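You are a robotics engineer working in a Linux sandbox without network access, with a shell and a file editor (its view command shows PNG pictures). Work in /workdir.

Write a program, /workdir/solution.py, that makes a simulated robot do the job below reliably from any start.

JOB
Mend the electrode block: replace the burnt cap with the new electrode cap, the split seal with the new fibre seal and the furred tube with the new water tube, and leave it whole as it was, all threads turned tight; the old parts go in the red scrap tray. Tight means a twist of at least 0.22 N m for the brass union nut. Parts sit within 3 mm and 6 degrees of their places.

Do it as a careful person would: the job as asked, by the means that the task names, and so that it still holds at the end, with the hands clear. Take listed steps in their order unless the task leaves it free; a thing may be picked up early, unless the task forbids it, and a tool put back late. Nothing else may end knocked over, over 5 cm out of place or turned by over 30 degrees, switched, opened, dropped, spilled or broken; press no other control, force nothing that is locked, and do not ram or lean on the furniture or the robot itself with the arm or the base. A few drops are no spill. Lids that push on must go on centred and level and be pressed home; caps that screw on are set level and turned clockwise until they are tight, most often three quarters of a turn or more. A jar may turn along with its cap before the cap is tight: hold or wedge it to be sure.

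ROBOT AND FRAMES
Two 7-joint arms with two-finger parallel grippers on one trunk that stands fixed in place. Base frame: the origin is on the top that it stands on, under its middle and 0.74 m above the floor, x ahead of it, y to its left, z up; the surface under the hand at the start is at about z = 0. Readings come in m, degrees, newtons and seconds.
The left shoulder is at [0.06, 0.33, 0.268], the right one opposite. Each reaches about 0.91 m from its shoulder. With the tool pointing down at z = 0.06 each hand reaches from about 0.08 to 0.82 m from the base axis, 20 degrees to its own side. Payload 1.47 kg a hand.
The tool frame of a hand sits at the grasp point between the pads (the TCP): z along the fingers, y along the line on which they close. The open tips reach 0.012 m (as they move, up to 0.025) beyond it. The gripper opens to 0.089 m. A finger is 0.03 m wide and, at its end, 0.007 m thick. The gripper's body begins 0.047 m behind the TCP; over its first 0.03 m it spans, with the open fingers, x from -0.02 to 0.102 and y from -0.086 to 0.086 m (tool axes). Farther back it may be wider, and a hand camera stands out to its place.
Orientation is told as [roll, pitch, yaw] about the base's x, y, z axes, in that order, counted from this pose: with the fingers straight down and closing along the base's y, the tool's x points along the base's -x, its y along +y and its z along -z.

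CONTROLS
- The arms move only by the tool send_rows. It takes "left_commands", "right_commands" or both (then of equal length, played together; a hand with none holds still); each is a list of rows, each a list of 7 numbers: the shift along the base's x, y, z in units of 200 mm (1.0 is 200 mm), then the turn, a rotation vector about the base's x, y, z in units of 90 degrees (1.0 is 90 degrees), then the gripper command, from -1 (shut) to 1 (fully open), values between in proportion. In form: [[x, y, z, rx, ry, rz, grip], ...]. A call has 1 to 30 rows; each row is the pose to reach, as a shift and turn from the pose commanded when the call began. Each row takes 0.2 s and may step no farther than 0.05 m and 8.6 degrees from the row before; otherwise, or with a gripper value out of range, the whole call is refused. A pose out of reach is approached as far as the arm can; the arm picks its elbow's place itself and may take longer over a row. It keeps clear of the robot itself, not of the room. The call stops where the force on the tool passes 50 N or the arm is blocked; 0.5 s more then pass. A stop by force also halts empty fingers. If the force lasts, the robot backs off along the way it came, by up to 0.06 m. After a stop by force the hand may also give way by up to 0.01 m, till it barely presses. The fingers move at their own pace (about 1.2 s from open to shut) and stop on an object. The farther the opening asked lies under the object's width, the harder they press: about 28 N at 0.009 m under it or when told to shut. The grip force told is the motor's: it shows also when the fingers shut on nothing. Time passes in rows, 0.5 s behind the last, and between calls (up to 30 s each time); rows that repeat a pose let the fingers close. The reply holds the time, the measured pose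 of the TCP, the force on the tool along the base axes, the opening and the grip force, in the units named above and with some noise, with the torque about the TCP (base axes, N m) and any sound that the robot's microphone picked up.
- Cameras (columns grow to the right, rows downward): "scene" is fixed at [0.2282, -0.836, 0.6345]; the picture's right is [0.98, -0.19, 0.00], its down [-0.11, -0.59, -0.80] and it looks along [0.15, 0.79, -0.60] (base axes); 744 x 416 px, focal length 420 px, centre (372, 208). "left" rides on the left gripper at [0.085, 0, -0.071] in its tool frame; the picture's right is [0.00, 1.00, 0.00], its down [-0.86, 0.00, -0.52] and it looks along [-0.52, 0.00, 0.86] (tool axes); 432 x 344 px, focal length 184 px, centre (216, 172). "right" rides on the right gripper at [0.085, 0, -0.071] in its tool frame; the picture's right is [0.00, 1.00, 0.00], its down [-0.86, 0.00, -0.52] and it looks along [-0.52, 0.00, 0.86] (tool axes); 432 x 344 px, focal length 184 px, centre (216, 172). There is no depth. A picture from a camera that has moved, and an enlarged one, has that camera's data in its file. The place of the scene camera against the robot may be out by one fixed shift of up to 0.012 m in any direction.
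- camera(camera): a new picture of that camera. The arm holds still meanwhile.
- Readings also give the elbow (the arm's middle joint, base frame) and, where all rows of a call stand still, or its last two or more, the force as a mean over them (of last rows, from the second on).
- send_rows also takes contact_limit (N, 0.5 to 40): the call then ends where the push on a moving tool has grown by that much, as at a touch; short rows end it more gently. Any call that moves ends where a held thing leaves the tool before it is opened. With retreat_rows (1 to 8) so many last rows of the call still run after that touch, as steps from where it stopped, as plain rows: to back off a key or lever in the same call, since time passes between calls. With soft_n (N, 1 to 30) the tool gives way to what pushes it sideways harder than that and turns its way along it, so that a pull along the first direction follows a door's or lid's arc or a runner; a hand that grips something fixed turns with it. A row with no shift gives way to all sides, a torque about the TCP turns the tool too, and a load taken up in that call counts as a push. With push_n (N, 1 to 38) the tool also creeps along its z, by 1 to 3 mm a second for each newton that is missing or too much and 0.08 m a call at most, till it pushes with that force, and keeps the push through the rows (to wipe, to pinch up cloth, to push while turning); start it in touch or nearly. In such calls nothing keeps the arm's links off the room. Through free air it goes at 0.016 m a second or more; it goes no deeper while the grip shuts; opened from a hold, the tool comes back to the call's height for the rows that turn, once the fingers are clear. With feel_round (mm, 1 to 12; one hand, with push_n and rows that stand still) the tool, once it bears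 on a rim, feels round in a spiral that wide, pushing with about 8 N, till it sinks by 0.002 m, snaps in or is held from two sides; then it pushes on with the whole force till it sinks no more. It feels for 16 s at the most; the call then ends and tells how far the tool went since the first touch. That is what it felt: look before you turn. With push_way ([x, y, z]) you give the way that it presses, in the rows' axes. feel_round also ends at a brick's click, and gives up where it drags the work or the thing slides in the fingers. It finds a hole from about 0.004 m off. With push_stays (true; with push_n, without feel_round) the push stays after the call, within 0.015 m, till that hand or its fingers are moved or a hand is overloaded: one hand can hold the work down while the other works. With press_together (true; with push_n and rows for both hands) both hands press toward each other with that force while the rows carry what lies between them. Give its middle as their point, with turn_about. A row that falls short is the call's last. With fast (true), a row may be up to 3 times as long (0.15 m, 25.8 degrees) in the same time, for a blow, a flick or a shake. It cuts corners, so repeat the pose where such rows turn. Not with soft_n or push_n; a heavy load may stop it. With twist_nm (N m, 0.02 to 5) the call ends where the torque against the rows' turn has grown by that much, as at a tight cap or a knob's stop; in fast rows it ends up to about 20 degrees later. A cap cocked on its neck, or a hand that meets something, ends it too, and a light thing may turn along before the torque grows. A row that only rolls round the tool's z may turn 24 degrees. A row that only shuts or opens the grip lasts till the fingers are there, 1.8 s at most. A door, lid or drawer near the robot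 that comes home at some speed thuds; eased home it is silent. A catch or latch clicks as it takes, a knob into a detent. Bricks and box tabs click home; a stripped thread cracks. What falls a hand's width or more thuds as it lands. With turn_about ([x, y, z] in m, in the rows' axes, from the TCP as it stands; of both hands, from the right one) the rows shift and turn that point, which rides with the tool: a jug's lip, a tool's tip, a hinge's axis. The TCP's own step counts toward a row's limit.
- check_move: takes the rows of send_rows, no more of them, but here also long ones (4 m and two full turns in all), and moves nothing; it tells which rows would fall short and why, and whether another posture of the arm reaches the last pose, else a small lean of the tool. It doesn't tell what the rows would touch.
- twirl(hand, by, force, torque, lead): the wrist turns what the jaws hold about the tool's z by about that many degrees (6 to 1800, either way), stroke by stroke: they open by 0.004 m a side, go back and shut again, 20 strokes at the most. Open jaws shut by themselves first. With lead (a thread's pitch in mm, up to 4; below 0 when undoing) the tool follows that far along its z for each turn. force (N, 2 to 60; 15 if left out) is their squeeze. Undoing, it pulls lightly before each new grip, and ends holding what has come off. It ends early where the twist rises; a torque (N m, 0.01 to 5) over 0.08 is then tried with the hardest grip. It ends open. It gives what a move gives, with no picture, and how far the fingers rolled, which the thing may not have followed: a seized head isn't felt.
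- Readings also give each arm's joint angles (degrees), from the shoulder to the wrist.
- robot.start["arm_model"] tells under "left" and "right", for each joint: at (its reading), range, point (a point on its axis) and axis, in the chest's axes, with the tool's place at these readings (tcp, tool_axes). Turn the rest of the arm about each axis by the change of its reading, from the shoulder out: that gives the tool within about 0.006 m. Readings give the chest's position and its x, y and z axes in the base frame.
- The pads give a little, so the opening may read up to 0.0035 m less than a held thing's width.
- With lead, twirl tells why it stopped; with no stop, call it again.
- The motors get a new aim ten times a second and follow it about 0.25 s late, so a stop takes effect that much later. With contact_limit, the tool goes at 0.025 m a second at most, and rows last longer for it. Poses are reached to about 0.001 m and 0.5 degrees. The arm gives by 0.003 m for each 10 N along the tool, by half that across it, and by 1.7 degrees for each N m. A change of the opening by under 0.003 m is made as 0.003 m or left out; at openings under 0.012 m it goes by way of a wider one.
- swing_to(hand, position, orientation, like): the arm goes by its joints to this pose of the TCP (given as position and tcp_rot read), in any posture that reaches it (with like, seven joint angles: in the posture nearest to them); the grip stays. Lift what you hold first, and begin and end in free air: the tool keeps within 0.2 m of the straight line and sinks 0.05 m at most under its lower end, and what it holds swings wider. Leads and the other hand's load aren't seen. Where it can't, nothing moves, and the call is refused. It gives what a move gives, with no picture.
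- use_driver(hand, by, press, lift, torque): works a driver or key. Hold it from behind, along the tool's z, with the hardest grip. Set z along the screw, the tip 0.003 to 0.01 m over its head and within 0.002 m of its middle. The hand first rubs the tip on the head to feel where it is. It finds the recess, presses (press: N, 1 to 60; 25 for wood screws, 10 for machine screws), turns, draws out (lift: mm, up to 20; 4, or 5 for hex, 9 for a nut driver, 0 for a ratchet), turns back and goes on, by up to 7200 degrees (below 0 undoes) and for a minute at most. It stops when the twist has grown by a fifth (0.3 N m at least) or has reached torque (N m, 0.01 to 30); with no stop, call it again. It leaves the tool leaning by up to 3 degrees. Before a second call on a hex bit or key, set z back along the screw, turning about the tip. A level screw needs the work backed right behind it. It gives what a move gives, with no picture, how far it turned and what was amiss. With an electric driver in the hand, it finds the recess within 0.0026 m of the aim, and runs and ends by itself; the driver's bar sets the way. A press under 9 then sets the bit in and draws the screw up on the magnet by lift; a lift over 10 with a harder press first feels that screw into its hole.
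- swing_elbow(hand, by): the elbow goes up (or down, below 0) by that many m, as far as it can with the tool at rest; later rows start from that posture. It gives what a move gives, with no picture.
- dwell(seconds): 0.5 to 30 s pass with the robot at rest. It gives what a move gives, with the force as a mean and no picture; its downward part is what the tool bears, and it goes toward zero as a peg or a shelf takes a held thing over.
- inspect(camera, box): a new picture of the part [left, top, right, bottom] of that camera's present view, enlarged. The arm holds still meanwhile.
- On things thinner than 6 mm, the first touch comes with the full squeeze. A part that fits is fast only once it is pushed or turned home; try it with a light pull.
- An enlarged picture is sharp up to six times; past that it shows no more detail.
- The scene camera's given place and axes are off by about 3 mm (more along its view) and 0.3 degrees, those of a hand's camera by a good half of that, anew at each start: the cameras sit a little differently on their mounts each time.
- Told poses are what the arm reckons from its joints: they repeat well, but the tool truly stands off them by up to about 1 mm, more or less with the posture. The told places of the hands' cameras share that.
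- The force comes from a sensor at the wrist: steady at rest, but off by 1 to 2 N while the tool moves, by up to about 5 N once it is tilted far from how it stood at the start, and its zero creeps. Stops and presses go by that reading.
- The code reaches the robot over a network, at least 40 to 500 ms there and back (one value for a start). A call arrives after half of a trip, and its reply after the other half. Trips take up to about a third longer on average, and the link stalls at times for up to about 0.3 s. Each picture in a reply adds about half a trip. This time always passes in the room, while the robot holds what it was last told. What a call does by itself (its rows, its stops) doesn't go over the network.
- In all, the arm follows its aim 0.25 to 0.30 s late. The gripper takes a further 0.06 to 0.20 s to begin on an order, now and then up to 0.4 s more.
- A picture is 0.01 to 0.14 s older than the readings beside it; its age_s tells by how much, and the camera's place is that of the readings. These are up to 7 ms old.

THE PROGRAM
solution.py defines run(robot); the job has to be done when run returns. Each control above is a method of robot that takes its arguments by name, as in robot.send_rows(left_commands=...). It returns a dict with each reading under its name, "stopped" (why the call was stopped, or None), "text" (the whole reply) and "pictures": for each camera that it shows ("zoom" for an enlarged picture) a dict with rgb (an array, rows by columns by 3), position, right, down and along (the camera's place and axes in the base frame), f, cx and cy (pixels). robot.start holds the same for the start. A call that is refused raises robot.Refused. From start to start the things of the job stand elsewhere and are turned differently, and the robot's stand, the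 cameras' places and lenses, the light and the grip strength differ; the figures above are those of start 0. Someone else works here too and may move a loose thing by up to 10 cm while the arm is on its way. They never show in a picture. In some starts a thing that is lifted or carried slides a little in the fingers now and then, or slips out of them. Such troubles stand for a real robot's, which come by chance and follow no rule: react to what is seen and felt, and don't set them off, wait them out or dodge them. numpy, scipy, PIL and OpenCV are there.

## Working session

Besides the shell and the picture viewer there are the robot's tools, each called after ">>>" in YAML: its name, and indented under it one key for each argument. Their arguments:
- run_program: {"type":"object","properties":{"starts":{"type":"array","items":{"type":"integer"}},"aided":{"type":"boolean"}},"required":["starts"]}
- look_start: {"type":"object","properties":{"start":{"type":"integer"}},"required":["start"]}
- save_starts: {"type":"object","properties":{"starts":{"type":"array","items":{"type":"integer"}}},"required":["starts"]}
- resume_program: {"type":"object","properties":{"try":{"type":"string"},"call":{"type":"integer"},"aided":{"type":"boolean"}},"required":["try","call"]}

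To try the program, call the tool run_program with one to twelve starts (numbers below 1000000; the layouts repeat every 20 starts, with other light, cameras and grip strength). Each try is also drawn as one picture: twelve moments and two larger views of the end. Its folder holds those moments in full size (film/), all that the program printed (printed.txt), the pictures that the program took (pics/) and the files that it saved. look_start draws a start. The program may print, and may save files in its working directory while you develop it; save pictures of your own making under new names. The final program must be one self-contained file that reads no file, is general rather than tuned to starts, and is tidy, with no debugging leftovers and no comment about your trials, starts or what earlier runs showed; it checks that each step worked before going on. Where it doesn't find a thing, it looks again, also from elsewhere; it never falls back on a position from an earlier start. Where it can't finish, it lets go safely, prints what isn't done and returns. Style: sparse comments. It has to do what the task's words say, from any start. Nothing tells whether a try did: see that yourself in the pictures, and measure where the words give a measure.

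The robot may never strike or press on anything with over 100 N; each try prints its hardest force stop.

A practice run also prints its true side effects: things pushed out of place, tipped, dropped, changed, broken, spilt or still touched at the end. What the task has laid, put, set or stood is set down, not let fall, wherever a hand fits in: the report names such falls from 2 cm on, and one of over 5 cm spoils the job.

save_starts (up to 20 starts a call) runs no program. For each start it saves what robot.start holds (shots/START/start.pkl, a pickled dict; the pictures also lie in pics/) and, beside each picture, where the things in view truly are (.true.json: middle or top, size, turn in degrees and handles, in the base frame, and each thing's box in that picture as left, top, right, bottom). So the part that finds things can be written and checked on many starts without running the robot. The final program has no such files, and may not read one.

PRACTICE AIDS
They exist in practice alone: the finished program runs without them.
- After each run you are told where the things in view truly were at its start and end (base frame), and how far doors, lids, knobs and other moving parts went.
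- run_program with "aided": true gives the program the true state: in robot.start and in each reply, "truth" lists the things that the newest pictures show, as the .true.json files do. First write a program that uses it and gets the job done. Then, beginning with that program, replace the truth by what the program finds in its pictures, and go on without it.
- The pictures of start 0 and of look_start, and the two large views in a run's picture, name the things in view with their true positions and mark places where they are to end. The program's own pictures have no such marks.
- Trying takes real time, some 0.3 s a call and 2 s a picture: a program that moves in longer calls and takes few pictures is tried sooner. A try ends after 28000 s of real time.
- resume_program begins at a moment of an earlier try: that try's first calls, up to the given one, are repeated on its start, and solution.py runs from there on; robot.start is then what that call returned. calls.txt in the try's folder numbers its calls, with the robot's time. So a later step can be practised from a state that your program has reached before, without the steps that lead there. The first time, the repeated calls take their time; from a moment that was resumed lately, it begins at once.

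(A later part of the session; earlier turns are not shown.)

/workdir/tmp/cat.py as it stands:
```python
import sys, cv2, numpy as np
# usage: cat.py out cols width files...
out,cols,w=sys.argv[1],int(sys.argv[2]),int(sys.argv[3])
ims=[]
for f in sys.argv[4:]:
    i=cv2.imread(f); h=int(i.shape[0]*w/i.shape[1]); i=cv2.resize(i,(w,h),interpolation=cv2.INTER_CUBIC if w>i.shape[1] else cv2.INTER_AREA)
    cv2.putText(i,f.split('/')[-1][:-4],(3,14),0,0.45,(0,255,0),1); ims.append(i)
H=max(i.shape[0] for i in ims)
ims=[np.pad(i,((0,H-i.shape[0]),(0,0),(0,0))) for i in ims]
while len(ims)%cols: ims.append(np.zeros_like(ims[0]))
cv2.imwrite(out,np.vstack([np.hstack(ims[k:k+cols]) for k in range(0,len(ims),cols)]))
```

View /workdir/runs/003_start10/film.png

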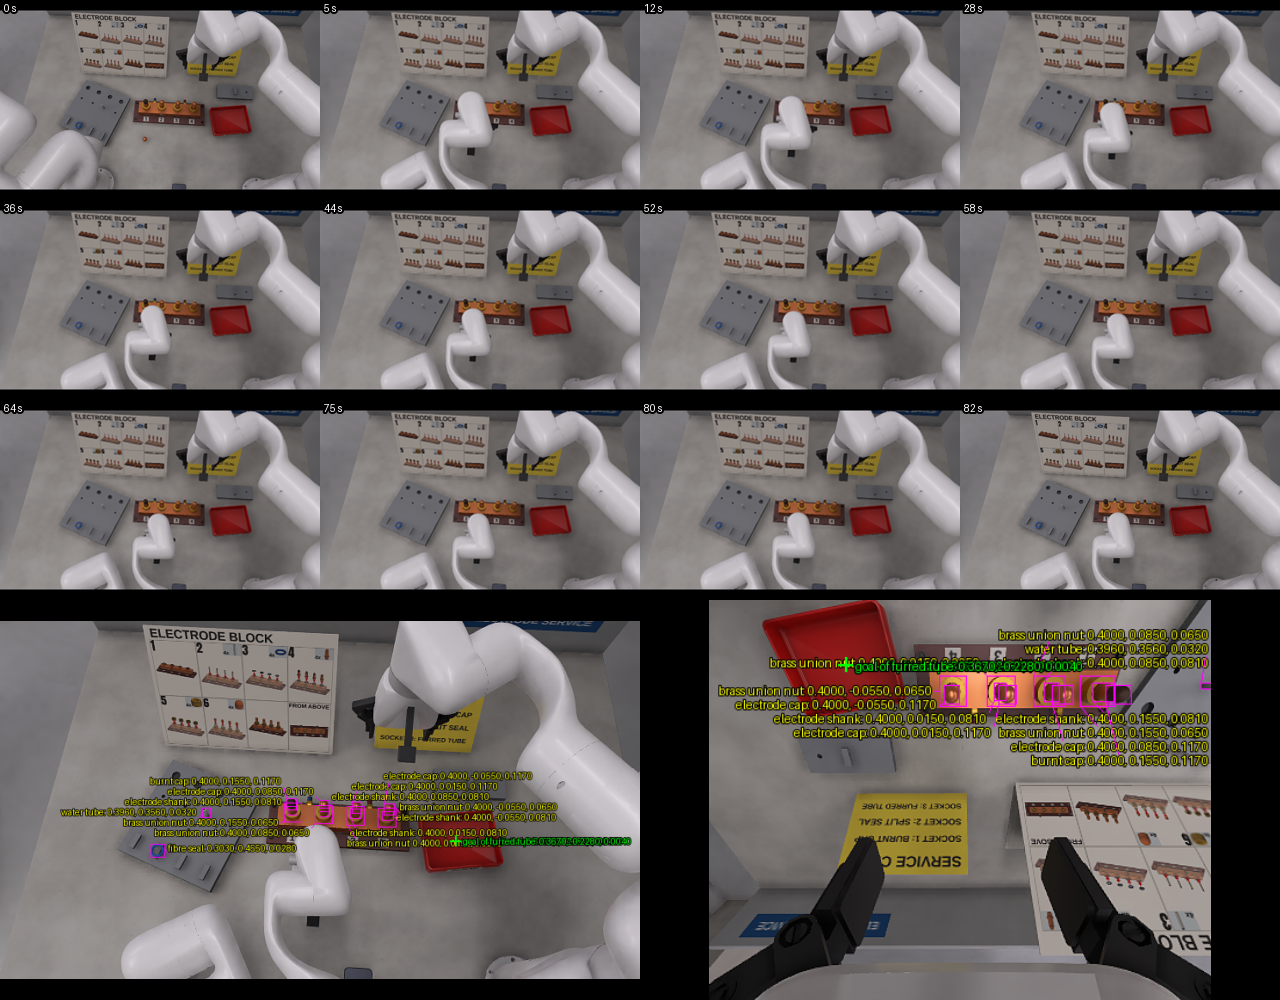

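```bash
cd /workdir; mkdir -p src; cat > src/dev_base.py <<'E'
import numpy as np, cv2, pickle
from scipy.spatial.transform import Rotation as Rot

DOWN = np.diag([-1.0, 1.0, -1.0])
UP = np.array([0.0, 0.0, 1.0])
OPEN = 0.0888

def ori(roll=0, pitch=0, yaw=0):
    return Rot.from_euler('xyz', [roll, pitch, yaw], degrees=True).as_matrix() @ DOWN
def rpy(R):
    return Rot.from_matrix(R @ DOWN.T).as_euler('xyz', degrees=True)
def wrap(a):
    return (a + 180) % 360 - 180

class Arm:
    def __init__(s, robot, side):
        s.robot, s.side = robot, side
        s.sign = 1 if side == 'left' else -1
        st = robot.start
        m = st.get('arm_model') or pickle.load(open('/workdir/shots/10/start.pkl','rb'))['arm_model']
        m = m[side]
        s.m = {k: np.array(v, float) for k, v in m.items()}
        s.chest = np.array(st['chest position'])
        s.shoulder = s.m['point'][0] + s.chest
        s.read(st)
        s.grip = 1.0 if st[side+'_grip_force']<3 and s.width>0.085 else (-1 if st[side+'_grip_force']>3 else s.width/OPEN*2-1)
    def read(s, r):
        h = s.side
        s.reply = r
        s.p = np.array(r[h + '_position']); s.R = ori(*r[h + '_tcp_rot'])
        s.width = r[h + '_gripper_width']; s.F = np.array(r[h + '_wrist_force']); s.T = np.array(r[h + '_wrist_torque'])
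        s.q = np.array(r[h + '_joint angles'])
        return r
    def fk(s, q):
        R, t = np.eye(3), np.zeros(3); axes = []; pts = []
        for a, c, d in zip(s.m['axis'], s.m['point'], np.radians(q - s.m['at'])):
            axes.append(R @ a); pts.append(R @ c + t)
            Q = Rot.from_rotvec(a / np.linalg.norm(a) * d).as_matrix()
            t = t + R @ (c - Q @ c); R = R @ Q
        p = R @ s.m['tcp'] + t
        J = np.vstack([np.cross(axes, p - np.array(pts)).T, np.array(axes).T])
        return p + s.chest, R @ s.m['tool_axes'].T, J
    def azimuth(s, p):
        return np.degrees(np.arctan2(p[1] - s.shoulder[1], p[0] - s.shoulder[0]))
    def ik(s, p, R):
        az = s.azimuth(p)
        q = np.array([-s.sign * az, 0, 0, 120, 0, 60, wrap(180 + s.sign * (rpy(R)[2] - az))])
        free = [0, 1, 3, 4, 5, 6]
        for _ in range(60):
            fp, fR, J = s.fk(q)
            e = np.r_[p - fp, Rot.from_matrix(R @ fR.T).as_rotvec()]
            if np.linalg.norm(e) < 1e-4: break
            J = J[:, free]
            q[free] += np.clip(np.degrees(J.T @ np.linalg.solve(J @ J.T + 1e-4 * np.eye(6), e)), -15, 15)
        q[6] = wrap(q[6])
        return q, np.linalg.norm(e)
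    def swing(s, p, R):
        q, e = s.ik(np.array(p, float), R)
        return s.read(s.robot.swing_to(hand=s.side, position=[float(v) for v in p], orientation=[float(v) for v in rpy(R)], like=[float(v) for v in q]))
    def rows(s, rows, **kw):
        return s.read(s.robot.send_rows(**{s.side + '_commands': [[float(v) for v in r] for r in rows]}, **kw))
    def go(s, p, R=None, w=None, step=0.04, hold=0, **kw):
        if w is not None: s.grip = w / OPEN * 2 - 1
        d = np.array(p, float) - s.p
        rv = np.zeros(3) if R is None else Rot.from_matrix(R @ s.R.T).as_rotvec(degrees=True)
        return s.shift(d, rv, step, hold, **kw)
    def shift(s, d, rv=(0,0,0), step=0.04, hold=0, **kw):
        d=np.array(d,float); rv=np.array(rv,float)
        n = int(min(30-hold,max(1, np.ceil(np.linalg.norm(d) / step), np.ceil(np.linalg.norm(rv) / 8))))
        return s.rows([[*(d * min(1,k / n) / 0.2), *(rv * min(1,k / n) / 90), s.grip] for k in range(1, n + 1+hold)], **kw)
    def jaws(s, w):
        s.grip = w / OPEN * 2 - 1
        return s.rows([[0, 0, 0, 0, 0, 0, s.grip]])
    def st(s, tag=''):
        r=s.reply; h=s.side
        print(tag,r['clock'],r[h+'_position'],r[h+'_tcp_rot'],'F',r[h+'_wrist_force'],'T',r[h+'_wrist_torque'],'w',r[h+'_gripper_width'],'gf',r[h+'_grip_force'], [l[:170] for l in r['text'].split('\n') if not l.startswith(('left_','right_','chest','clock','left j','right j'))])
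    def zoomat(s, P, half, name, cam=None):
        pic = s.cam(None,cam)
        u = proj(pic, P); H,W=pic['rgb'].shape[:2]; a=half*W/H
        u[0]=np.clip(u[0],a,W-a); u[1]=np.clip(u[1],half,H-half)
        r = s.robot.inspect(camera=cam or s.side, box=[int(u[0]-a), int(u[1]-half), int(u[0]+a), int(u[1]+half)])
        save(name, r['pictures']['zoom']); return r['pictures']['zoom']
    def cam(s, name, cam=None):
        r = s.robot.camera(camera=cam or s.side); pic=r['pictures'][cam or s.side]
        if name: save(name, pic)
        return pic
def save(name, pic):
    cv2.imwrite(name + '.png', pic['rgb'][..., ::-1]); pickle.dump(pic, open(name + '.pkl', 'wb'))
def proj(pic, P):
    d = np.asarray(P) - pic['position']; z = d @ pic['along']
    return np.stack([pic['cx'] + pic['f'] * (d @ pic['right']) / z, pic['cy'] + pic['f'] * (d @ pic['down']) / z], -1)
E
cat src/dev_base.py > solution.py; cat >> solution.py <<'E'
def run(robot):
    L=Arm(robot,'left'); Rr=Arm(robot,'right')
    Rr.swing([0.36,-0.42,0.3],ori(yaw=-60)); Rr.st('park'); print(Rr.q)
    L.swing([0.27,0.04,0.25],ori()); L.st(); print(L.q, L.ik(L.p,L.R))
    L.go([0.27,0.04,0.04],ori()); L.st(); print(L.q)
    for w in (0.0888,0.06,0.046,0.038,0.03,0.02,0.008,0):
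        L.go([0.27,0.04,0.030],ori()); L.jaws(w)
        L.shift([0,0,-0.025],step=0.001,contact_limit=2,hold=0); print(w,L.p,L.F,L.width)
    L.go([0.27,0.04,0.2],w=0.04)
    L.go([0.40,0.155,0.2],ori())
    L.go([0.40,0.155,0.132],ori()); L.st(); print(L.q)
    L.cam('a0')
    L.jaws(0); L.st()
    L.zoomat([0.4,0.155,0.11],45,'a1')
    for k in range(1,9):
        L.shift([0,0,0.002]); L.st()
    L.zoomat([0.4,0.155,0.12],45,'a2')
    L.go([0.40,0.155,0.2]); L.st()
    L.cam('a3')
    L.zoomat([0.4,0.155,0.10],35,'a4')
E
```

```text
(no output)
```

>>> run_program:
  starts: [10]

```text
start 10: the program ran to its end; ended at 63 s after 48 calls; force stops 0; side effects: block burnt is still touched; picture: runs/004_start10/film.png
truly, at the start (base frame, m): electrode shank middle [0.4, 0.155, 0.081], turned -90.0 degrees; fibre seal middle [0.303, 0.455, 0.028], turned -111.0 degrees; electrode shank middle [0.4, 0.085, 0.081], turned -90.0 degrees; water tube middle [0.396, 0.356, 0.032], turned -111.0 degrees; electrode shank middle [0.4, 0.015, 0.081], turned -90.0 degrees; electrode shank middle [0.4, -0.055, 0.081], turned -90.0 degrees; brass union nut middle [0.4, 0.155, 0.065], turned -90.0 degrees; electrode cap middle [0.261, 0.154, 0.011], turned 96.0 degrees; brass union nut middle [0.4, 0.085, 0.065], turned -90.0 degrees; electrode cap middle [0.4, 0.085, 0.117], turned -90.0 degrees; brass union nut middle [0.4, 0.015, 0.065], turned -90.0 degrees; electrode cap middle [0.4, 0.015, 0.117], turned -90.0 degrees; brass union nut middle [0.4, -0.055, 0.065], turned -90.0 degrees; electrode cap middle [0.4, -0.055, 0.117], turned -90.0 degrees; burnt cap middle [0.4, 0.155, 0.117], turned -90.0 degrees; scrap tray top [0.367, -0.228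, 0.004], turned -82.0 degrees
truly, at the end (base frame, m): electrode shank middle [0.4, 0.155, 0.081], turned -90.0 degrees; electrode shank middle [0.4, 0.085, 0.081], turned -90.0 degrees; water tube middle [0.396, 0.356, 0.032], turned -111.0 degrees; electrode shank middle [0.4, 0.015, 0.081], turned -90.0 degrees; electrode shank middle [0.4, -0.055, 0.081], turned -90.0 degrees; brass union nut middle [0.4, 0.155, 0.065], turned -90.0 degrees; electrode cap middle [0.261, 0.154, 0.011], turned 96.0 degrees; brass union nut middle [0.4, 0.085, 0.065], turned -90.0 degrees; electrode cap middle [0.4, 0.085, 0.117], turned -90.0 degrees; brass union nut middle [0.4, 0.015, 0.065], turned -90.0 degrees; electrode cap middle [0.4, 0.015, 0.117], turned -90.0 degrees; brass union nut middle [0.4, -0.055, 0.065], turned -90.0 degrees; electrode cap middle [0.4, -0.055, 0.117], turned -90.0 degrees; burnt cap middle [0.401, 0.155, 0.186], turned -90.0 degrees; scrap tray top [0.367, -0.228, 0.004], turned -82.0 degrees; grey parts board middle [0.378, 0.395, 0.013], turned -111.0 degrees
park 2.5 [0.3604, -0.4202, 0.3] [0.1, -0.1, -60.0] F [0.0, 0.1, 0.2] T [-0.01, 0.0, 0.0] w 0.0888 gf 0.0 []
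[ -15.1  -32.6   -1.3  134.8   -0.7   77.8 -136. ]
 8.1 [0.2703, 0.0402, 0.2503] [0.2, 0.1, 0.1] F [0.1, 0.3, 0.0] T [-0.04, 0.01, 0.0] w 0.0888 gf 0.2 []
[  53.3  -22.3    0.7  135.2    0.3   67.4 -126.1] (array([ 5.40366911e+01, -2.23668488e+01,  0.00000000e+00,  1.35210096e+02,
       -4.06966711e-02,  6.73800921e+01, -1.25849208e+02]), np.float64(1.1116933624518426e-05))
 10.1 [0.2692, 0.0398, 0.0394] [0.1, 0.1, 0.1] F [0.1, -0.5, -0.2] T [0.07, 0.01, 0.0] w 0.0888 gf 0.2 []
[ 5.250e+01  1.700e+00  1.600e+00  1.521e+02 -1.000e-01  2.630e+01
 -1.256e+02]
0.0888 [0.2707 0.04   0.0127] [0.  0.1 1. ] 0.0888
0.06 [0.2699 0.0401 0.021 ] [0.3 0.3 0.7] 0.06
0.046 [0.2702 0.0398 0.0236] [0.1 0.2 0.6] 0.046
0.038 [0.27   0.04   0.0244] [0.3 0.3 0.4] 0.038
0.03 [0.2698 0.0402 0.0252] [-0.1  0.5  0.8] 0.03
0.02 [0.27   0.0396 0.0254] [0.4 0.1 0.4] 0.02
0.008 [0.2701 0.04   0.0252] [-0.1  0.1  0.2] 0.008
0 [0.27   0.0399 0.0244] [0.3 0.3 0.1] 0.0
 51.6 [0.399, 0.1547, 0.1321] [0.0, -0.2, 0.0] F [0.3, 0.1, 0.7] T [-0.02, 0.03, 0.01] w 0.04 gf 0.0 []
[  40.6   -8.9  -13.2  143.6   -3.1   45.  -150.2]
 53.3 [0.3991, 0.1547, 0.1323] [0.0, -0.3, 0.0] F [0.1, -0.8, 0.4] T [0.0, 0.04, 0.0] w 0.02 gf 27.9 []
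 54.5 [0.3991, 0.1547, 0.1323] [0.0, -0.3, 0.0] F [1.2, -0.9, -2.2] T [-0.01, 0.01, 0.0] w 0.02 gf 28.3 []
 55.4 [0.399, 0.1547, 0.1323] [0.0, -0.3, 0.0] F [3.2, -2.1, -7.2] T [-0.01, -0.01, 0.0] w 0.02 gf 27.5 []
 56.2 [0.3992, 0.1546, 0.1378] [0.0, -0.3, 0.0] F [0.3, 0.0, -0.5] T [0.01, 0.03, 0.0] w 0.02 gf 27.9 ['heard: pop']
 57.1 [0.3994, 0.1543, 0.1399] [0.0, -0.3, 0.0] F [0.0, 0.1, -0.4] T [-0.02, -0.01, 0.01] w 0.02 gf 28.1 []
 57.9 [0.3995, 0.1544, 0.1418] [0.0, -0.3, 0.0] F [0.2, 0.5, -0.5] T [-0.08, 0.03, 0.01] w 0.02 gf 28.1 []
 58.8 [0.3992, 0.1545, 0.1438] [0.0, -0.3, 0.0] F [0.2, 0.1, -0.5] T [-0.01, 0.02, 0.0] w 0.02 gf 27.8 []
 59.7 [0.3995, 0.1543, 0.1455] [0.0, -0.3, 0.0] F [0.1, 0.0, -0.5] T [0.0, 0.01, 0.0] w 0.02 gf 28.1 []
 60.5 [0.3994, 0.1545, 0.1472] [0.0, -0.3, 0.0] F [0.3, 0.2, -0.3] T [-0.03, 0.04, 0.01] w 0.02 gf 27.8 []
 61.9 [0.4003, 0.1549, 0.201] [0.0, -0.3, 0.0] F [-0.1, 0.1, -0.2] T [-0.01, -0.02, 0.01] w 0.02 gf 28.0 []
```

```bash
cd /workdir
cd runs/004_start10; python3 ../../tmp/cat.py ../../tmp/a.png 3 500 a0.png a1.png a2.png a3.png a4.png; cd ../..
cat src/dev_base.py > solution.py; cat >> solution.py <<'E'
def run(robot):
    L=Arm(robot,'left'); Rr=Arm(robot,'right')
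    Rr.swing([0.36,-0.42,0.3],ori(yaw=-60))
    L.swing([0.40,0.085,0.25],ori(yaw=45))
    L.jaws(0.05)
    L.go([0.40,0.085,0.15],ori(yaw=45))
    L.go([0.40,0.085,0.15],ori(yaw=45))
    L.shift([0,0,-0.066],step=0.004,contact_limit=3); L.st('down'); print(L.q)
    L.go([0.40,0.085,max(L.p[2]+0.002,0.086)],ori(yaw=45)); L.st()
    L.cam('a0')
    L.jaws(0); L.st('shut')
    for k in range(6):
        L.shift([0,0,0],[0,0,3]); L.st('turn')
    r=L.read(robot.twirl(hand='left',by=-360,force=25,lead=-1.5)); L.st('twirl'); print(r['text'].split('\n')[-3:])
    L.zoomat([0.4,0.085,0.07],45,'a1')
    r=L.read(robot.twirl(hand='left',by=-1080,force=25,lead=-1.5)); L.st('twirl'); print(r['text'].split('\n')[-3:])
    L.zoomat([0.4,0.085,0.07],45,'a2')
E
```

```text
(no output)
```

View /workdir/tmp/a.png

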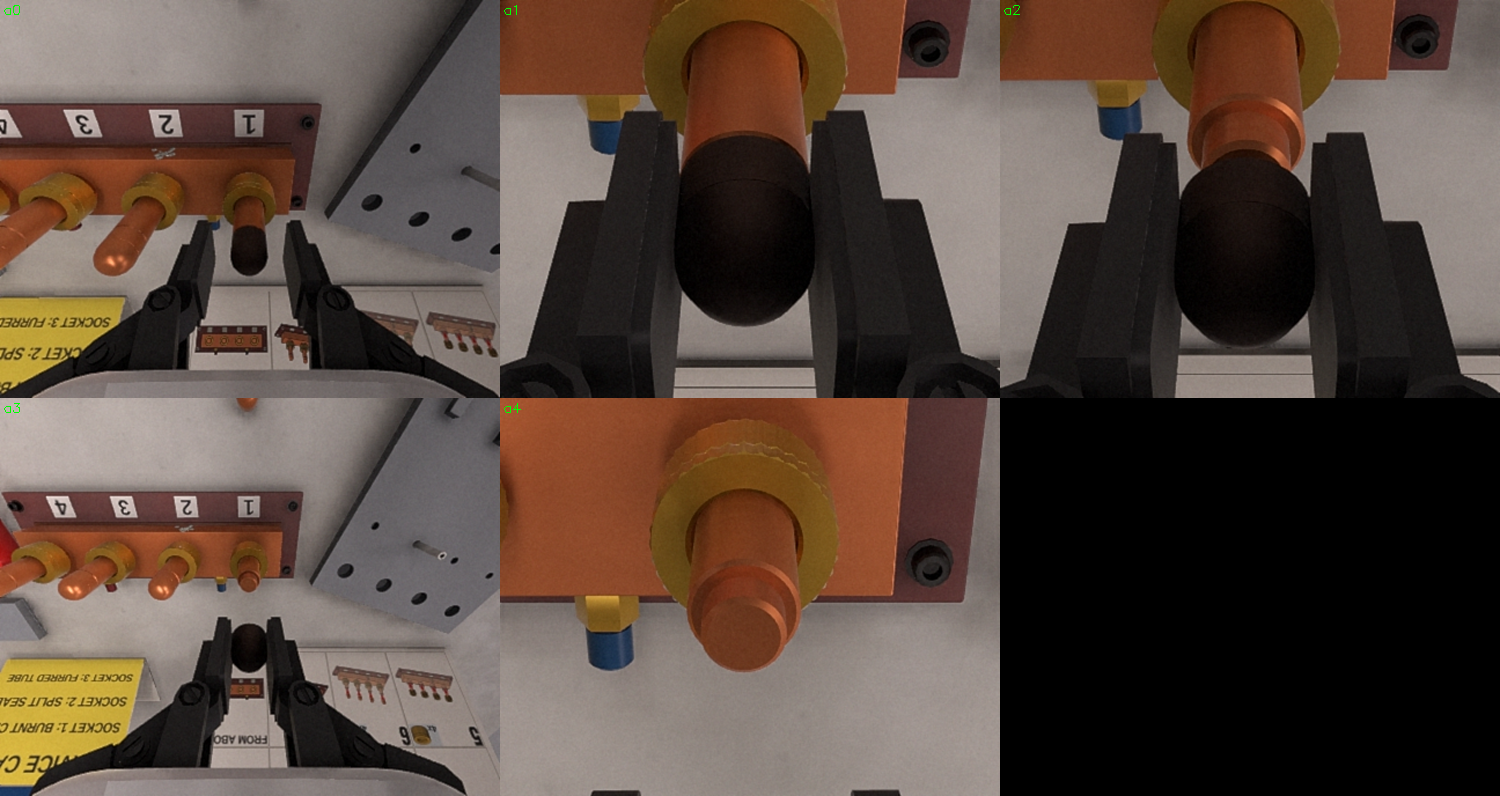

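>>> run_program:
  starts: [10]

```text
start 10: the program ran to its end; ended at 114 s after 21 calls; force stops 0; side effects: none; picture: runs/005_start10/film.png
truly, at the start (base frame, m): electrode shank middle [0.4, 0.155, 0.081], turned -90.0 degrees; fibre seal middle [0.303, 0.455, 0.028], turned -111.0 degrees; electrode shank middle [0.4, 0.085, 0.081], turned -90.0 degrees; water tube middle [0.396, 0.356, 0.032], turned -111.0 degrees; electrode shank middle [0.4, 0.015, 0.081], turned -90.0 degrees; electrode shank middle [0.4, -0.055, 0.081], turned -90.0 degrees; brass union nut middle [0.4, 0.155, 0.065], turned -90.0 degrees; electrode cap middle [0.261, 0.154, 0.011], turned 96.0 degrees; brass union nut middle [0.4, 0.085, 0.065], turned -90.0 degrees; electrode cap middle [0.4, 0.085, 0.117], turned -90.0 degrees; brass union nut middle [0.4, 0.015, 0.065], turned -90.0 degrees; electrode cap middle [0.4, 0.015, 0.117], turned -90.0 degrees; brass union nut middle [0.4, -0.055, 0.065], turned -90.0 degrees; electrode cap middle [0.4, -0.055, 0.117], turned -90.0 degrees; burnt cap middle [0.4, 0.155, 0.117], turned -90.0 degrees; scrap tray top [0.367, -0.228, 0.004], turned -82.0 degrees
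truly, at the end (base frame, m): electrode shank middle [0.4, 0.155, 0.081], turned -90.0 degrees; fibre seal middle [0.303, 0.455, 0.028], turned -111.0 degrees; electrode shank middle [0.4, 0.085, 0.081], turned -90.0 degrees; electrode shank middle [0.4, 0.015, 0.081], turned -90.0 degrees; electrode shank middle [0.4, -0.055, 0.081], turned -90.0 degrees; brass union nut middle [0.4, 0.155, 0.065], turned -90.0 degrees; electrode cap middle [0.261, 0.154, 0.011], turned 96.0 degrees; brass union nut middle [0.4, 0.085, 0.071], turned -23.0 degrees; electrode cap middle [0.4, 0.085, 0.117], turned -90.0 degrees; brass union nut middle [0.4, 0.015, 0.065], turned -90.0 degrees; electrode cap middle [0.4, 0.015, 0.117], turned -90.0 degrees; brass union nut middle [0.4, -0.055, 0.065], turned -90.0 degrees; electrode cap middle [0.4, -0.055, 0.117], turned -90.0 degrees; burnt cap middle [0.4, 0.155, 0.117], turned -90.0 degrees; scrap tray top [0.367, -0.228, 0.004], turned -82.0 degrees; grey parts board middle [0.378, 0.395, 0.013], turned -111.0 degrees
down 15.2 [0.4, 0.0855, 0.0839] [0.1, 0.1, 45.0] F [0.2, 0.2, 0.1] T [-0.02, 0.04, 0.0] w 0.05 gf 0.2 []
[ 32.7   4.3   3.  138.4  -0.2  37.4 -99.1]
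 16.0 [0.3998, 0.0843, 0.086] [0.1, 0.1, 45.0] F [0.2, 0.3, 0.3] T [-0.04, 0.03, 0.0] w 0.05 gf 0.0 []
shut 18.2 [0.3999, 0.0844, 0.0861] [0.2, 0.2, 45.0] F [-4.0, 1.1, 3.3] T [0.06, 0.2, 0.05] w 0.038 gf 26.9 []
turn 19.1 [0.3998, 0.0844, 0.0861] [0.2, 0.0, 47.7] F [-2.8, 0.8, 0.5] T [-0.18, 0.06, -0.11] w 0.038 gf 27.4 []
turn 19.9 [0.3998, 0.0844, 0.0861] [0.1, 0.0, 50.9] F [-0.9, 0.0, 0.4] T [0.03, 0.02, -0.05] w 0.038 gf 27.2 []
turn 20.8 [0.3999, 0.0844, 0.0861] [0.1, 0.0, 53.9] F [-0.1, 0.0, 0.7] T [0.04, 0.07, -0.03] w 0.038 gf 27.4 []
turn 21.6 [0.3999, 0.0843, 0.0861] [0.1, 0.0, 56.9] F [-0.6, 0.5, 0.6] T [-0.06, 0.0, -0.03] w 0.038 gf 27.4 []
turn 22.5 [0.3999, 0.0843, 0.0861] [0.1, 0.0, 60.2] F [0.1, 0.3, 0.1] T [0.0, 0.04, 0.03] w 0.038 gf 28.2 []
turn 23.4 [0.3999, 0.0843, 0.0861] [0.1, 0.0, 62.9] F [-0.4, 0.3, 0.6] T [-0.03, 0.04, -0.02] w 0.038 gf 27.4 []
twirl 48.3 [0.3999, 0.0845, 0.088] [0.2, 0.1, -117.1] F [0.1, 0.0, 0.3] T [0.0, 0.02, 0.01] w 0.0572 gf 0.1 ['fingers rolled: -360.0', 'strokes: 3']
['chest axes: [[1.0, 0.0, 0.0], [0.0, 1.0, 0.0], [0.0, 0.0, 1.0]]', 'fingers rolled: -360.0', 'strokes: 3']
twirl 113.3 [0.3999, 0.0841, 0.0914] [-0.3, 0.2, -66.9] F [0.0, 0.2, 0.0] T [-0.03, 0.0, 0.01] w 0.0572 gf 0.1 ['fingers rolled: -770.0', 'strokes: 5']
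['chest axes: [[1.0, 0.0, 0.0], [0.0, 1.0, 0.0], [0.0, 0.0, 1.0]]', 'fingers rolled: -770.0', 'strokes: 5']
```

```bash
cd /workdir; cat runs/005_start10/calls.txt | tail -8; cd runs/005_start10; python3 ../../tmp/cat.py ../../tmp/a.png 3 500 a0.png a1.png a2.png; cat printed.txt | tail -3 | cut -c1-300
```

```text
14 22.5 s send_rows
15 23.4 s send_rows
16 48.3 s twirl
17 48.4 s camera
18 48.6 s inspect
19 113.3 s twirl
20 113.4 s camera
21 113.6 s inspect
['chest axes: [[1.0, 0.0, 0.0], [0.0, 1.0, 0.0], [0.0, 0.0, 1.0]]', 'fingers rolled: -360.0', 'strokes: 3']
twirl 113.3 [0.3999, 0.0841, 0.0914] [-0.3, 0.2, -66.9] F [0.0, 0.2, 0.0] T [-0.03, 0.0, 0.01] w 0.0572 gf 0.1 ['fingers rolled: -770.0', 'strokes: 5']
['chest axes: [[1.0, 0.0, 0.0], [0.0, 1.0, 0.0], [0.0, 0.0, 1.0]]', 'fingers rolled: -770.0', 'strokes: 5']
```

View /workdir/tmp/a.png

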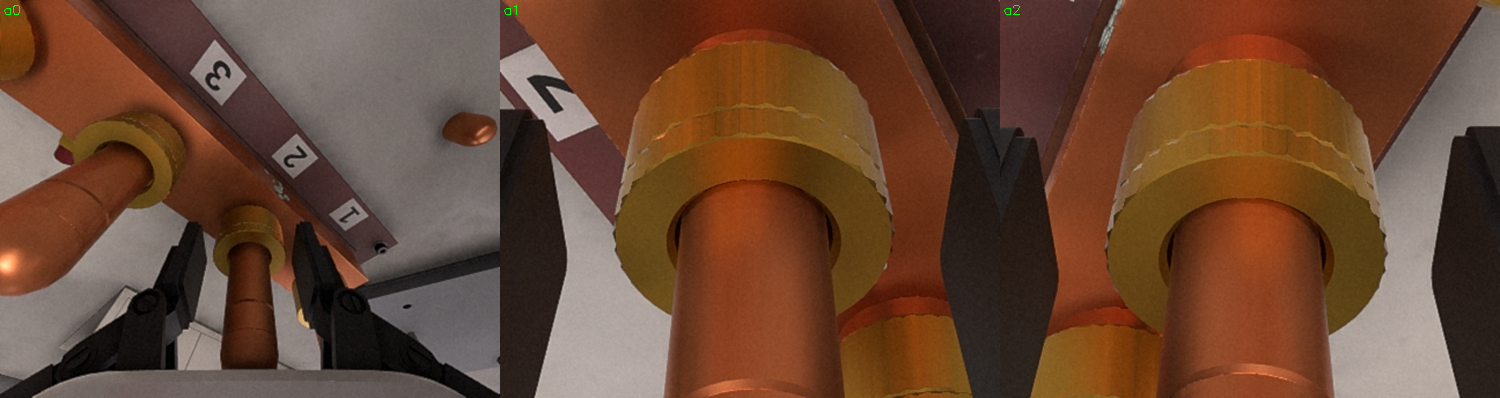

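```bash
cd /workdir; cat src/dev_base.py > solution.py; cat >> solution.py <<'E'
import time
def run(robot):
    L=Arm(robot,'left'); Rr=Arm(robot,'right')
    for k in range(4):
        t=time.time()
        r=L.read(robot.twirl(hand='left',by=-1080,force=25,lead=-2)); L.st('twirl'); print(time.time()-t)
        if L.width<0.042: break
    L.zoomat([0.4,0.085,0.07],45,'a0')
    L.grip=-1
    for k in range(3):
        L.shift([0,0,0.003]); L.st('lift')
    L.shift([0,0,0.06],step=0.005,contact_limit=8); L.st('lift')
    L.cam('a1')
    L.zoomat([0.4,0.085,0.07],45,'a2')
E
```

```text
(no output)
```

>>> resume_program:
  try: "005_start10"
  call: 19

```text
start 10: the program ran to its end; ended at 222 s after 11 calls; force stops 0; side effects: block nut1 is still touched; picture: runs/006_start10/film.png
truly, at the start (base frame, m): electrode shank middle [0.4, 0.155, 0.081], turned -90.0 degrees; fibre seal middle [0.303, 0.455, 0.028], turned -111.0 degrees; electrode shank middle [0.4, 0.085, 0.081], turned -90.0 degrees; water tube middle [0.396, 0.356, 0.032], turned -111.0 degrees; electrode shank middle [0.4, 0.015, 0.081], turned -90.0 degrees; electrode shank middle [0.4, -0.055, 0.081], turned -90.0 degrees; brass union nut middle [0.4, 0.155, 0.065], turned -90.0 degrees; electrode cap middle [0.261, 0.154, 0.011], turned 96.0 degrees; brass union nut middle [0.4, 0.085, 0.065], turned -90.0 degrees; electrode cap middle [0.4, 0.085, 0.117], turned -90.0 degrees; brass union nut middle [0.4, 0.015, 0.065], turned -90.0 degrees; electrode cap middle [0.4, 0.015, 0.117], turned -90.0 degrees; brass union nut middle [0.4, -0.055, 0.065], turned -90.0 degrees; electrode cap middle [0.4, -0.055, 0.117], turned -90.0 degrees; burnt cap middle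 [0.4, 0.155, 0.117], turned -90.0 degrees; scrap tray top [0.367, -0.228, 0.004], turned -82.0 degrees
truly, at the end (base frame, m): electrode shank middle [0.4, 0.155, 0.081], turned -90.0 degrees; electrode shank middle [0.4, 0.085, 0.081], turned -90.0 degrees; electrode shank middle [0.4, 0.015, 0.081], turned -90.0 degrees; electrode shank middle [0.4, -0.055, 0.081], turned -90.0 degrees; brass union nut middle [0.4, 0.155, 0.065], turned -90.0 degrees; electrode cap middle [0.261, 0.154, 0.011], turned 96.0 degrees; brass union nut middle [0.399, 0.085, 0.145], turned 146.0 degrees; electrode cap middle [0.4, 0.085, 0.117], turned -90.0 degrees; brass union nut middle [0.4, 0.015, 0.065], turned -90.0 degrees; electrode cap middle [0.4, 0.015, 0.117], turned -90.0 degrees; brass union nut middle [0.4, -0.055, 0.065], turned -90.0 degrees; electrode cap middle [0.4, -0.055, 0.117], turned -90.0 degrees; burnt cap middle [0.4, 0.155, 0.117], turned -90.0 degrees; split seal middle [0.4, 0.085, 0.064], turned -90.0 degrees; scrap tray top [0.367, -0.228, 0.004], turned -82.0 degrees; leaflet middle [0.676, 0.283, 0.133], turned -90.0 degrees
twirl 173.4 [0.4003, 0.0843, 0.0924] [-0.1, -0.2, 134.2] F [0.0, 0.3, 0.5] T [-0.04, 0.0, 0.0] w 0.0572 gf 0.1 ['fingers rolled: -222.0', 'strokes: 6', 'stopped: it turns too hard, or the strokes slip, at about 0.48 N m']
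34.36779308319092
twirl 214.9 [0.3993, 0.0847, 0.1001] [-0.1, 0.3, -66.5] F [-0.1, 0.1, -0.9] T [-0.03, -0.01, 0.01] w 0.0376 gf 27.3 ['fingers rolled: -342.0', 'strokes: 6', 'stopped: it has come off its thread and is still held']
26.879414319992065
lift 216.1 [0.3995, 0.0845, 0.1028] [-0.1, 0.3, -66.5] F [0.1, 0.3, -0.8] T [-0.07, 0.02, 0.0] w 0.0376 gf 27.1 []
lift 217.0 [0.3997, 0.0844, 0.1057] [-0.1, 0.3, -66.5] F [0.2, 0.2, -0.8] T [-0.04, 0.02, 0.0] w 0.0376 gf 27.1 []
lift 217.8 [0.3997, 0.0845, 0.1088] [-0.1, 0.3, -66.5] F [0.1, 0.1, -0.8] T [-0.02, 0.01, 0.01] w 0.0376 gf 26.8 []
lift 220.9 [0.3995, 0.0847, 0.1687] [-0.1, 0.3, -66.5] F [0.3, 0.2, -0.7] T [-0.05, 0.05, 0.0] w 0.0376 gf 26.9 []
```

```bash
cd /workdir; cat runs/006_start10/calls.txt | tail -12; cd runs/006_start10; python3 ../../tmp/cat.py ../../tmp/a.png 3 500 a0.png a1.png a2.png; cd ../..
cat src/dev_base.py > solution.py; cat >> solution.py <<'E'
import time
def run(robot):
    L=Arm(robot,'left'); Rr=Arm(robot,'right')
    L.go([0.4,0.085,0.19])
    L.go([0.27,0.04,0.19],ori(yaw=-90))
    L.go([0.27,0.04,0.045])
    L.shift([0,0,-0.025],step=0.002,contact_limit=2); L.st('set')
    L.jaws(0.055)
    L.go([0.27,0.04,0.2]);
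    L.swing([0.42,0.085,0.2],ori())
    L.go([0.45,0.085,0.165],ori(pitch=-0))
    L.go([0.37,0.085,0.165],ori(pitch=-0))
    L.zoomat([0.4,0.085,0.075],45,'b0')
    L.go([0.40,0.085,0.165],ori(),w=0.035)
    L.go([0.40,0.085,0.108],ori()); L.go([0.40,0.085,0.108],ori())
    L.jaws(0); L.st('shank')
    for k in range(6):
        L.shift([0,0,0.002]); L.st('lift')
    L.shift([0,0,0.06],step=0.005,contact_limit=8); L.st('lift')
    L.cam('b1')
    L.zoomat([0.4,0.085,0.065],30,'b2')
    L.zoomat(L.p-[0,0,0.035],50,'b3')
    Rr.swing([0.40,-0.16,0.2],ori(yaw=0)); 
    Rr.go([0.40,-0.13,0.2],ori(yaw=15)); 
    L.zoomat(L.p-[0,0,0.035],30,'b4',cam='right')
    L.zoomat(L.p-[0,0,0.035],35,'b5',cam='scene')
E
```

```text
19 113.3 s twirl
20 173.4 s twirl
21 214.9 s twirl
22 215.0 s camera
23 215.2 s inspect
24 216.1 s send_rows
25 217.0 s send_rows
26 217.8 s send_rows
27 220.9 s send_rows
28 221.0 s camera
29 221.2 s camera
30 221.5 s inspect
```

View /workdir/tmp/a.png

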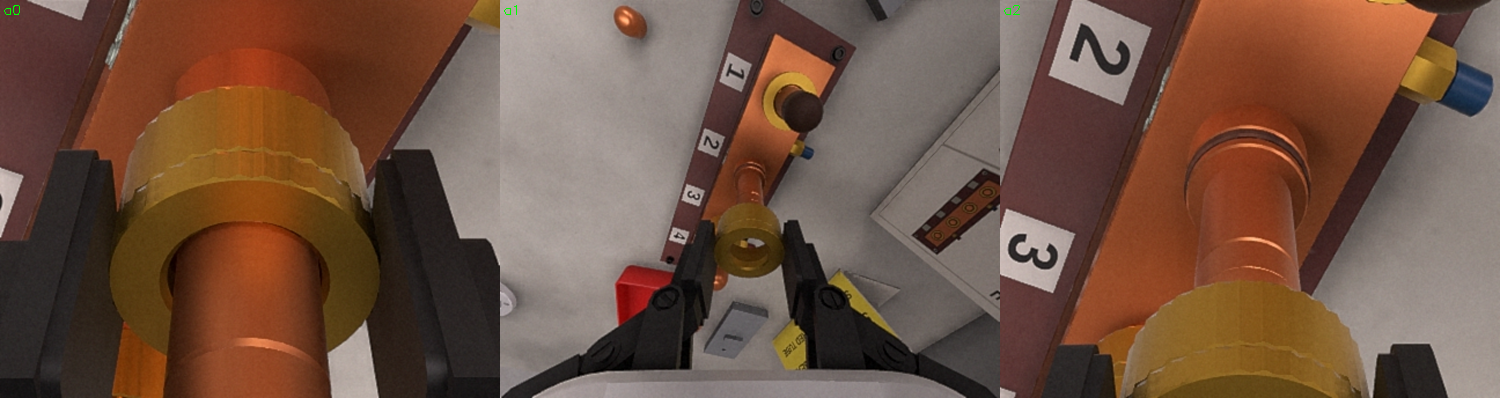

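>>> resume_program:
  try: "006_start10"
  call: 27

```text
start 10: the program ran to its end; ended at 257 s after 33 calls; force stops 0; side effects: block shank1 is still touched; block cap1 is still touched; picture: runs/007_start10/film.png
truly, at the start (base frame, m): electrode shank middle [0.4, 0.155, 0.081], turned -90.0 degrees; fibre seal middle [0.303, 0.455, 0.028], turned -111.0 degrees; electrode shank middle [0.4, 0.085, 0.081], turned -90.0 degrees; water tube middle [0.396, 0.356, 0.032], turned -111.0 degrees; electrode shank middle [0.4, 0.015, 0.081], turned -90.0 degrees; electrode shank middle [0.4, -0.055, 0.081], turned -90.0 degrees; brass union nut middle [0.4, 0.155, 0.065], turned -90.0 degrees; electrode cap middle [0.261, 0.154, 0.011], turned 96.0 degrees; brass union nut middle [0.4, 0.085, 0.065], turned -90.0 degrees; electrode cap middle [0.4, 0.085, 0.117], turned -90.0 degrees; brass union nut middle [0.4, 0.015, 0.065], turned -90.0 degrees; electrode cap middle [0.4, 0.015, 0.117], turned -90.0 degrees; brass union nut middle [0.4, -0.055, 0.065], turned -90.0 degrees; electrode cap middle [0.4, -0.055, 0.117], turned -90.0 degrees; burnt cap middle [0.4, 0.155, 0.117], turned -90.0 degrees; scrap tray top [0.367, -0.228, 0.004], turned -82.0 degrees
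truly, at the end (base frame, m): electrode shank middle [0.4, 0.155, 0.081], turned -90.0 degrees; water tube middle [0.4, 0.085, 0.056], turned -90.0 degrees; electrode shank middle [0.401, 0.085, 0.153], turned -90.0 degrees; water tube middle [0.396, 0.356, 0.032], turned -111.0 degrees; electrode shank middle [0.4, 0.015, 0.081], turned -90.0 degrees; electrode shank middle [0.4, -0.055, 0.081], turned -90.0 degrees; brass union nut middle [0.4, 0.155, 0.065], turned -90.0 degrees; electrode cap middle [0.261, 0.154, 0.011], turned 96.0 degrees; brass union nut middle [0.27, 0.04, 0.011], turned 122.0 degrees; electrode cap middle [0.401, 0.085, 0.189], turned -90.0 degrees; brass union nut middle [0.4, 0.015, 0.065], turned -90.0 degrees; electrode cap middle [0.4, 0.015, 0.117], turned -90.0 degrees; brass union nut middle [0.4, -0.055, 0.065], turned -90.0 degrees; electrode cap middle [0.4, -0.055, 0.117], turned -90.0 degrees; burnt cap middle [0.4, 0.155, 0.117], turned -90.0 degrees; split seal middle [0.4, 0.085, 0.064], turned -90.0 degrees
set 226.8 [0.2704, 0.0396, 0.0347] [0.1, 0.0, -89.8] F [0.4, 0.0, 0.2] T [-0.05, 0.05, 0.01] w 0.0376 gf 27.5 ["stopped in row 7 (left hand): the force on the tool changed by as much as was asked; the commanded pose now lies on the row's line, as far along as the tool got"]
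shank 243.6 [0.3998, 0.0846, 0.1081] [-0.1, 0.1, 0.1] F [0.3, 0.0, 0.3] T [-0.04, 0.05, 0.0] w 0.02 gf 28.2 []
lift 244.4 [0.4001, 0.0849, 0.1093] [-0.1, 0.2, 0.1] F [0.2, 0.3, -1.4] T [-0.06, 0.03, 0.0] w 0.02 gf 28.2 []
lift 245.3 [0.3999, 0.085, 0.1113] [-0.1, 0.2, 0.1] F [0.5, -0.2, -1.6] T [0.02, 0.07, 0.0] w 0.02 gf 28.2 []
lift 246.1 [0.4001, 0.085, 0.1132] [-0.1, 0.2, 0.1] F [-0.2, -0.2, -1.4] T [0.02, -0.02, 0.0] w 0.02 gf 27.5 []
lift 247.0 [0.4, 0.085, 0.1166] [-0.1, 0.1, 0.1] F [0.4, 0.3, -1.3] T [-0.06, 0.06, 0.0] w 0.02 gf 28.1 []
lift 247.8 [0.4002, 0.0849, 0.1178] [-0.1, 0.1, 0.1] F [0.4, 0.2, -1.7] T [-0.04, 0.06, 0.0] w 0.02 gf 28.0 []
lift 248.7 [0.4001, 0.0851, 0.1202] [-0.1, 0.2, 0.1] F [0.5, 0.2, -1.7] T [-0.04, 0.07, 0.0] w 0.02 gf 27.6 []
lift 251.8 [0.4007, 0.0851, 0.1803] [-0.1, 0.1, 0.1] F [0.5, 0.1, -1.7] T [-0.02, 0.07, 0.0] w 0.02 gf 27.9 []
```

```bash
cd /workdir; cd runs/007_start10; python3 ../../tmp/cat.py ../../tmp/a.png 3 500 b?.png; tail -22 calls.txt | tr '\n' ';'
```

```text
39 240.2 s send_rows;40 241.3 s send_rows;41 242.1 s send_rows;42 243.6 s send_rows;43 244.4 s send_rows;44 245.3 s send_rows;45 246.1 s send_rows;46 247.0 s send_rows;47 247.8 s send_rows;48 248.7 s send_rows;49 251.8 s send_rows;50 251.9 s camera;51 252.1 s camera;52 252.3 s inspect;53 252.5 s camera;54 252.6 s inspect;55 255.2 s swing_to;56 256.2 s send_rows;57 256.3 s camera;58 256.5 s inspect;59 256.7 s camera;60 256.9 s inspect;
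```

View /workdir/tmp/a.png

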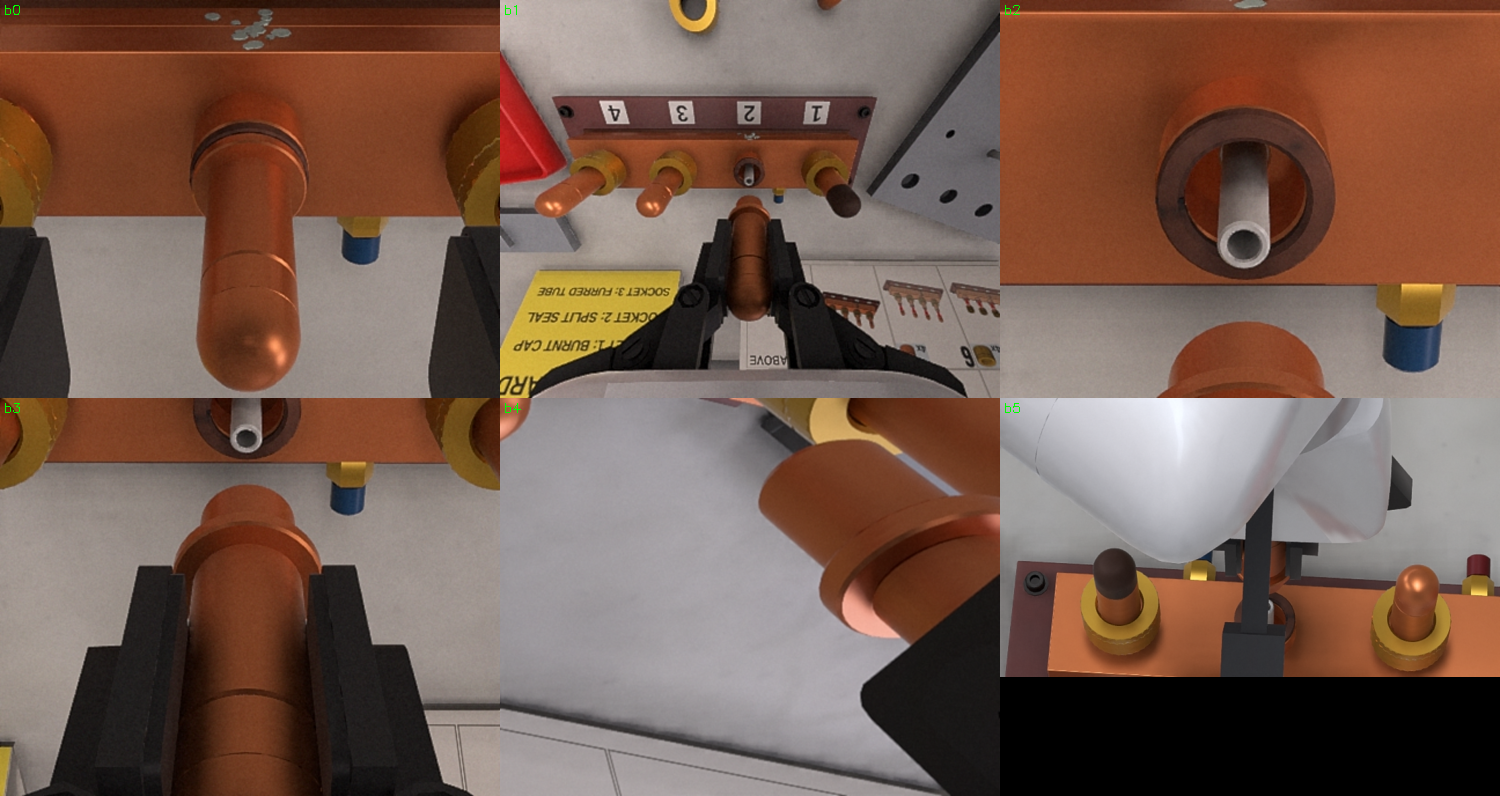

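```bash
cd /workdir
cat > tmp/rect.py <<'E'
import pickle,cv2,numpy as np,sys
sys.path.insert(0,'/workdir/src')
from dev_base import proj
def rect(pic,c,z,yaw,half,res):
    n=int(2*half/res); a=(np.arange(n)+0.5)*res-half
    A,B=np.meshgrid(a,-a); t=np.radians(yaw)
    P=np.stack([c[0]+A*np.cos(t)-B*np.sin(t),c[1]+A*np.sin(t)+B*np.cos(t),np.full_like(A,z)],-1)
    u=proj(pic,P).astype(np.float32)-0.5
    return cv2.remap(pic['rgb'],u[...,0],u[...,1],cv2.INTER_CUBIC)
def grid(im,half,res,step=0.02):
    im=im.copy()
    for v in np.arange(-1,1,step):
        if abs(v)>half: continue
        k=int(round((v+half)/res)); 
        cv2.line(im,(k,0),(k,8),(255,255,0)); cv2.putText(im,f'{v*1000:.0f}',(k-8,20),0,0.35,(255,255,0))
        k=int(round((half-v)/res)); cv2.line(im,(0,k),(8,k),(255,255,0)); cv2.putText(im,f'{v*1000:.0f}',(10,k+4),0,0.35,(255,255,0))
    return im
E
python3 - <<'E'
import sys; sys.path.insert(0,'/workdir/tmp')
from rect import *
pic=pickle.load(open('runs/002_start10/l2.pkl','rb'))
ims=[grid(rect(pic,[0.378,0.395],z,-111,0.14,0.0004),0.14,0.0004) for z in (0.016,0.02)]
cv2.imwrite('tmp/a.png',np.hstack(ims)[...,::-1])
import json,glob
for i in range(20):
  for f in glob.glob(f'shots/{i}/pics/*.true.json'):
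    for t in json.load(open(f))['things']:
        if t['name'] not in ('electrode shank','electrode cap','brass union nut','burnt cap','scrap tray','water tube','fibre seal'): print(i,t)
E
```

```text
(no output)
```

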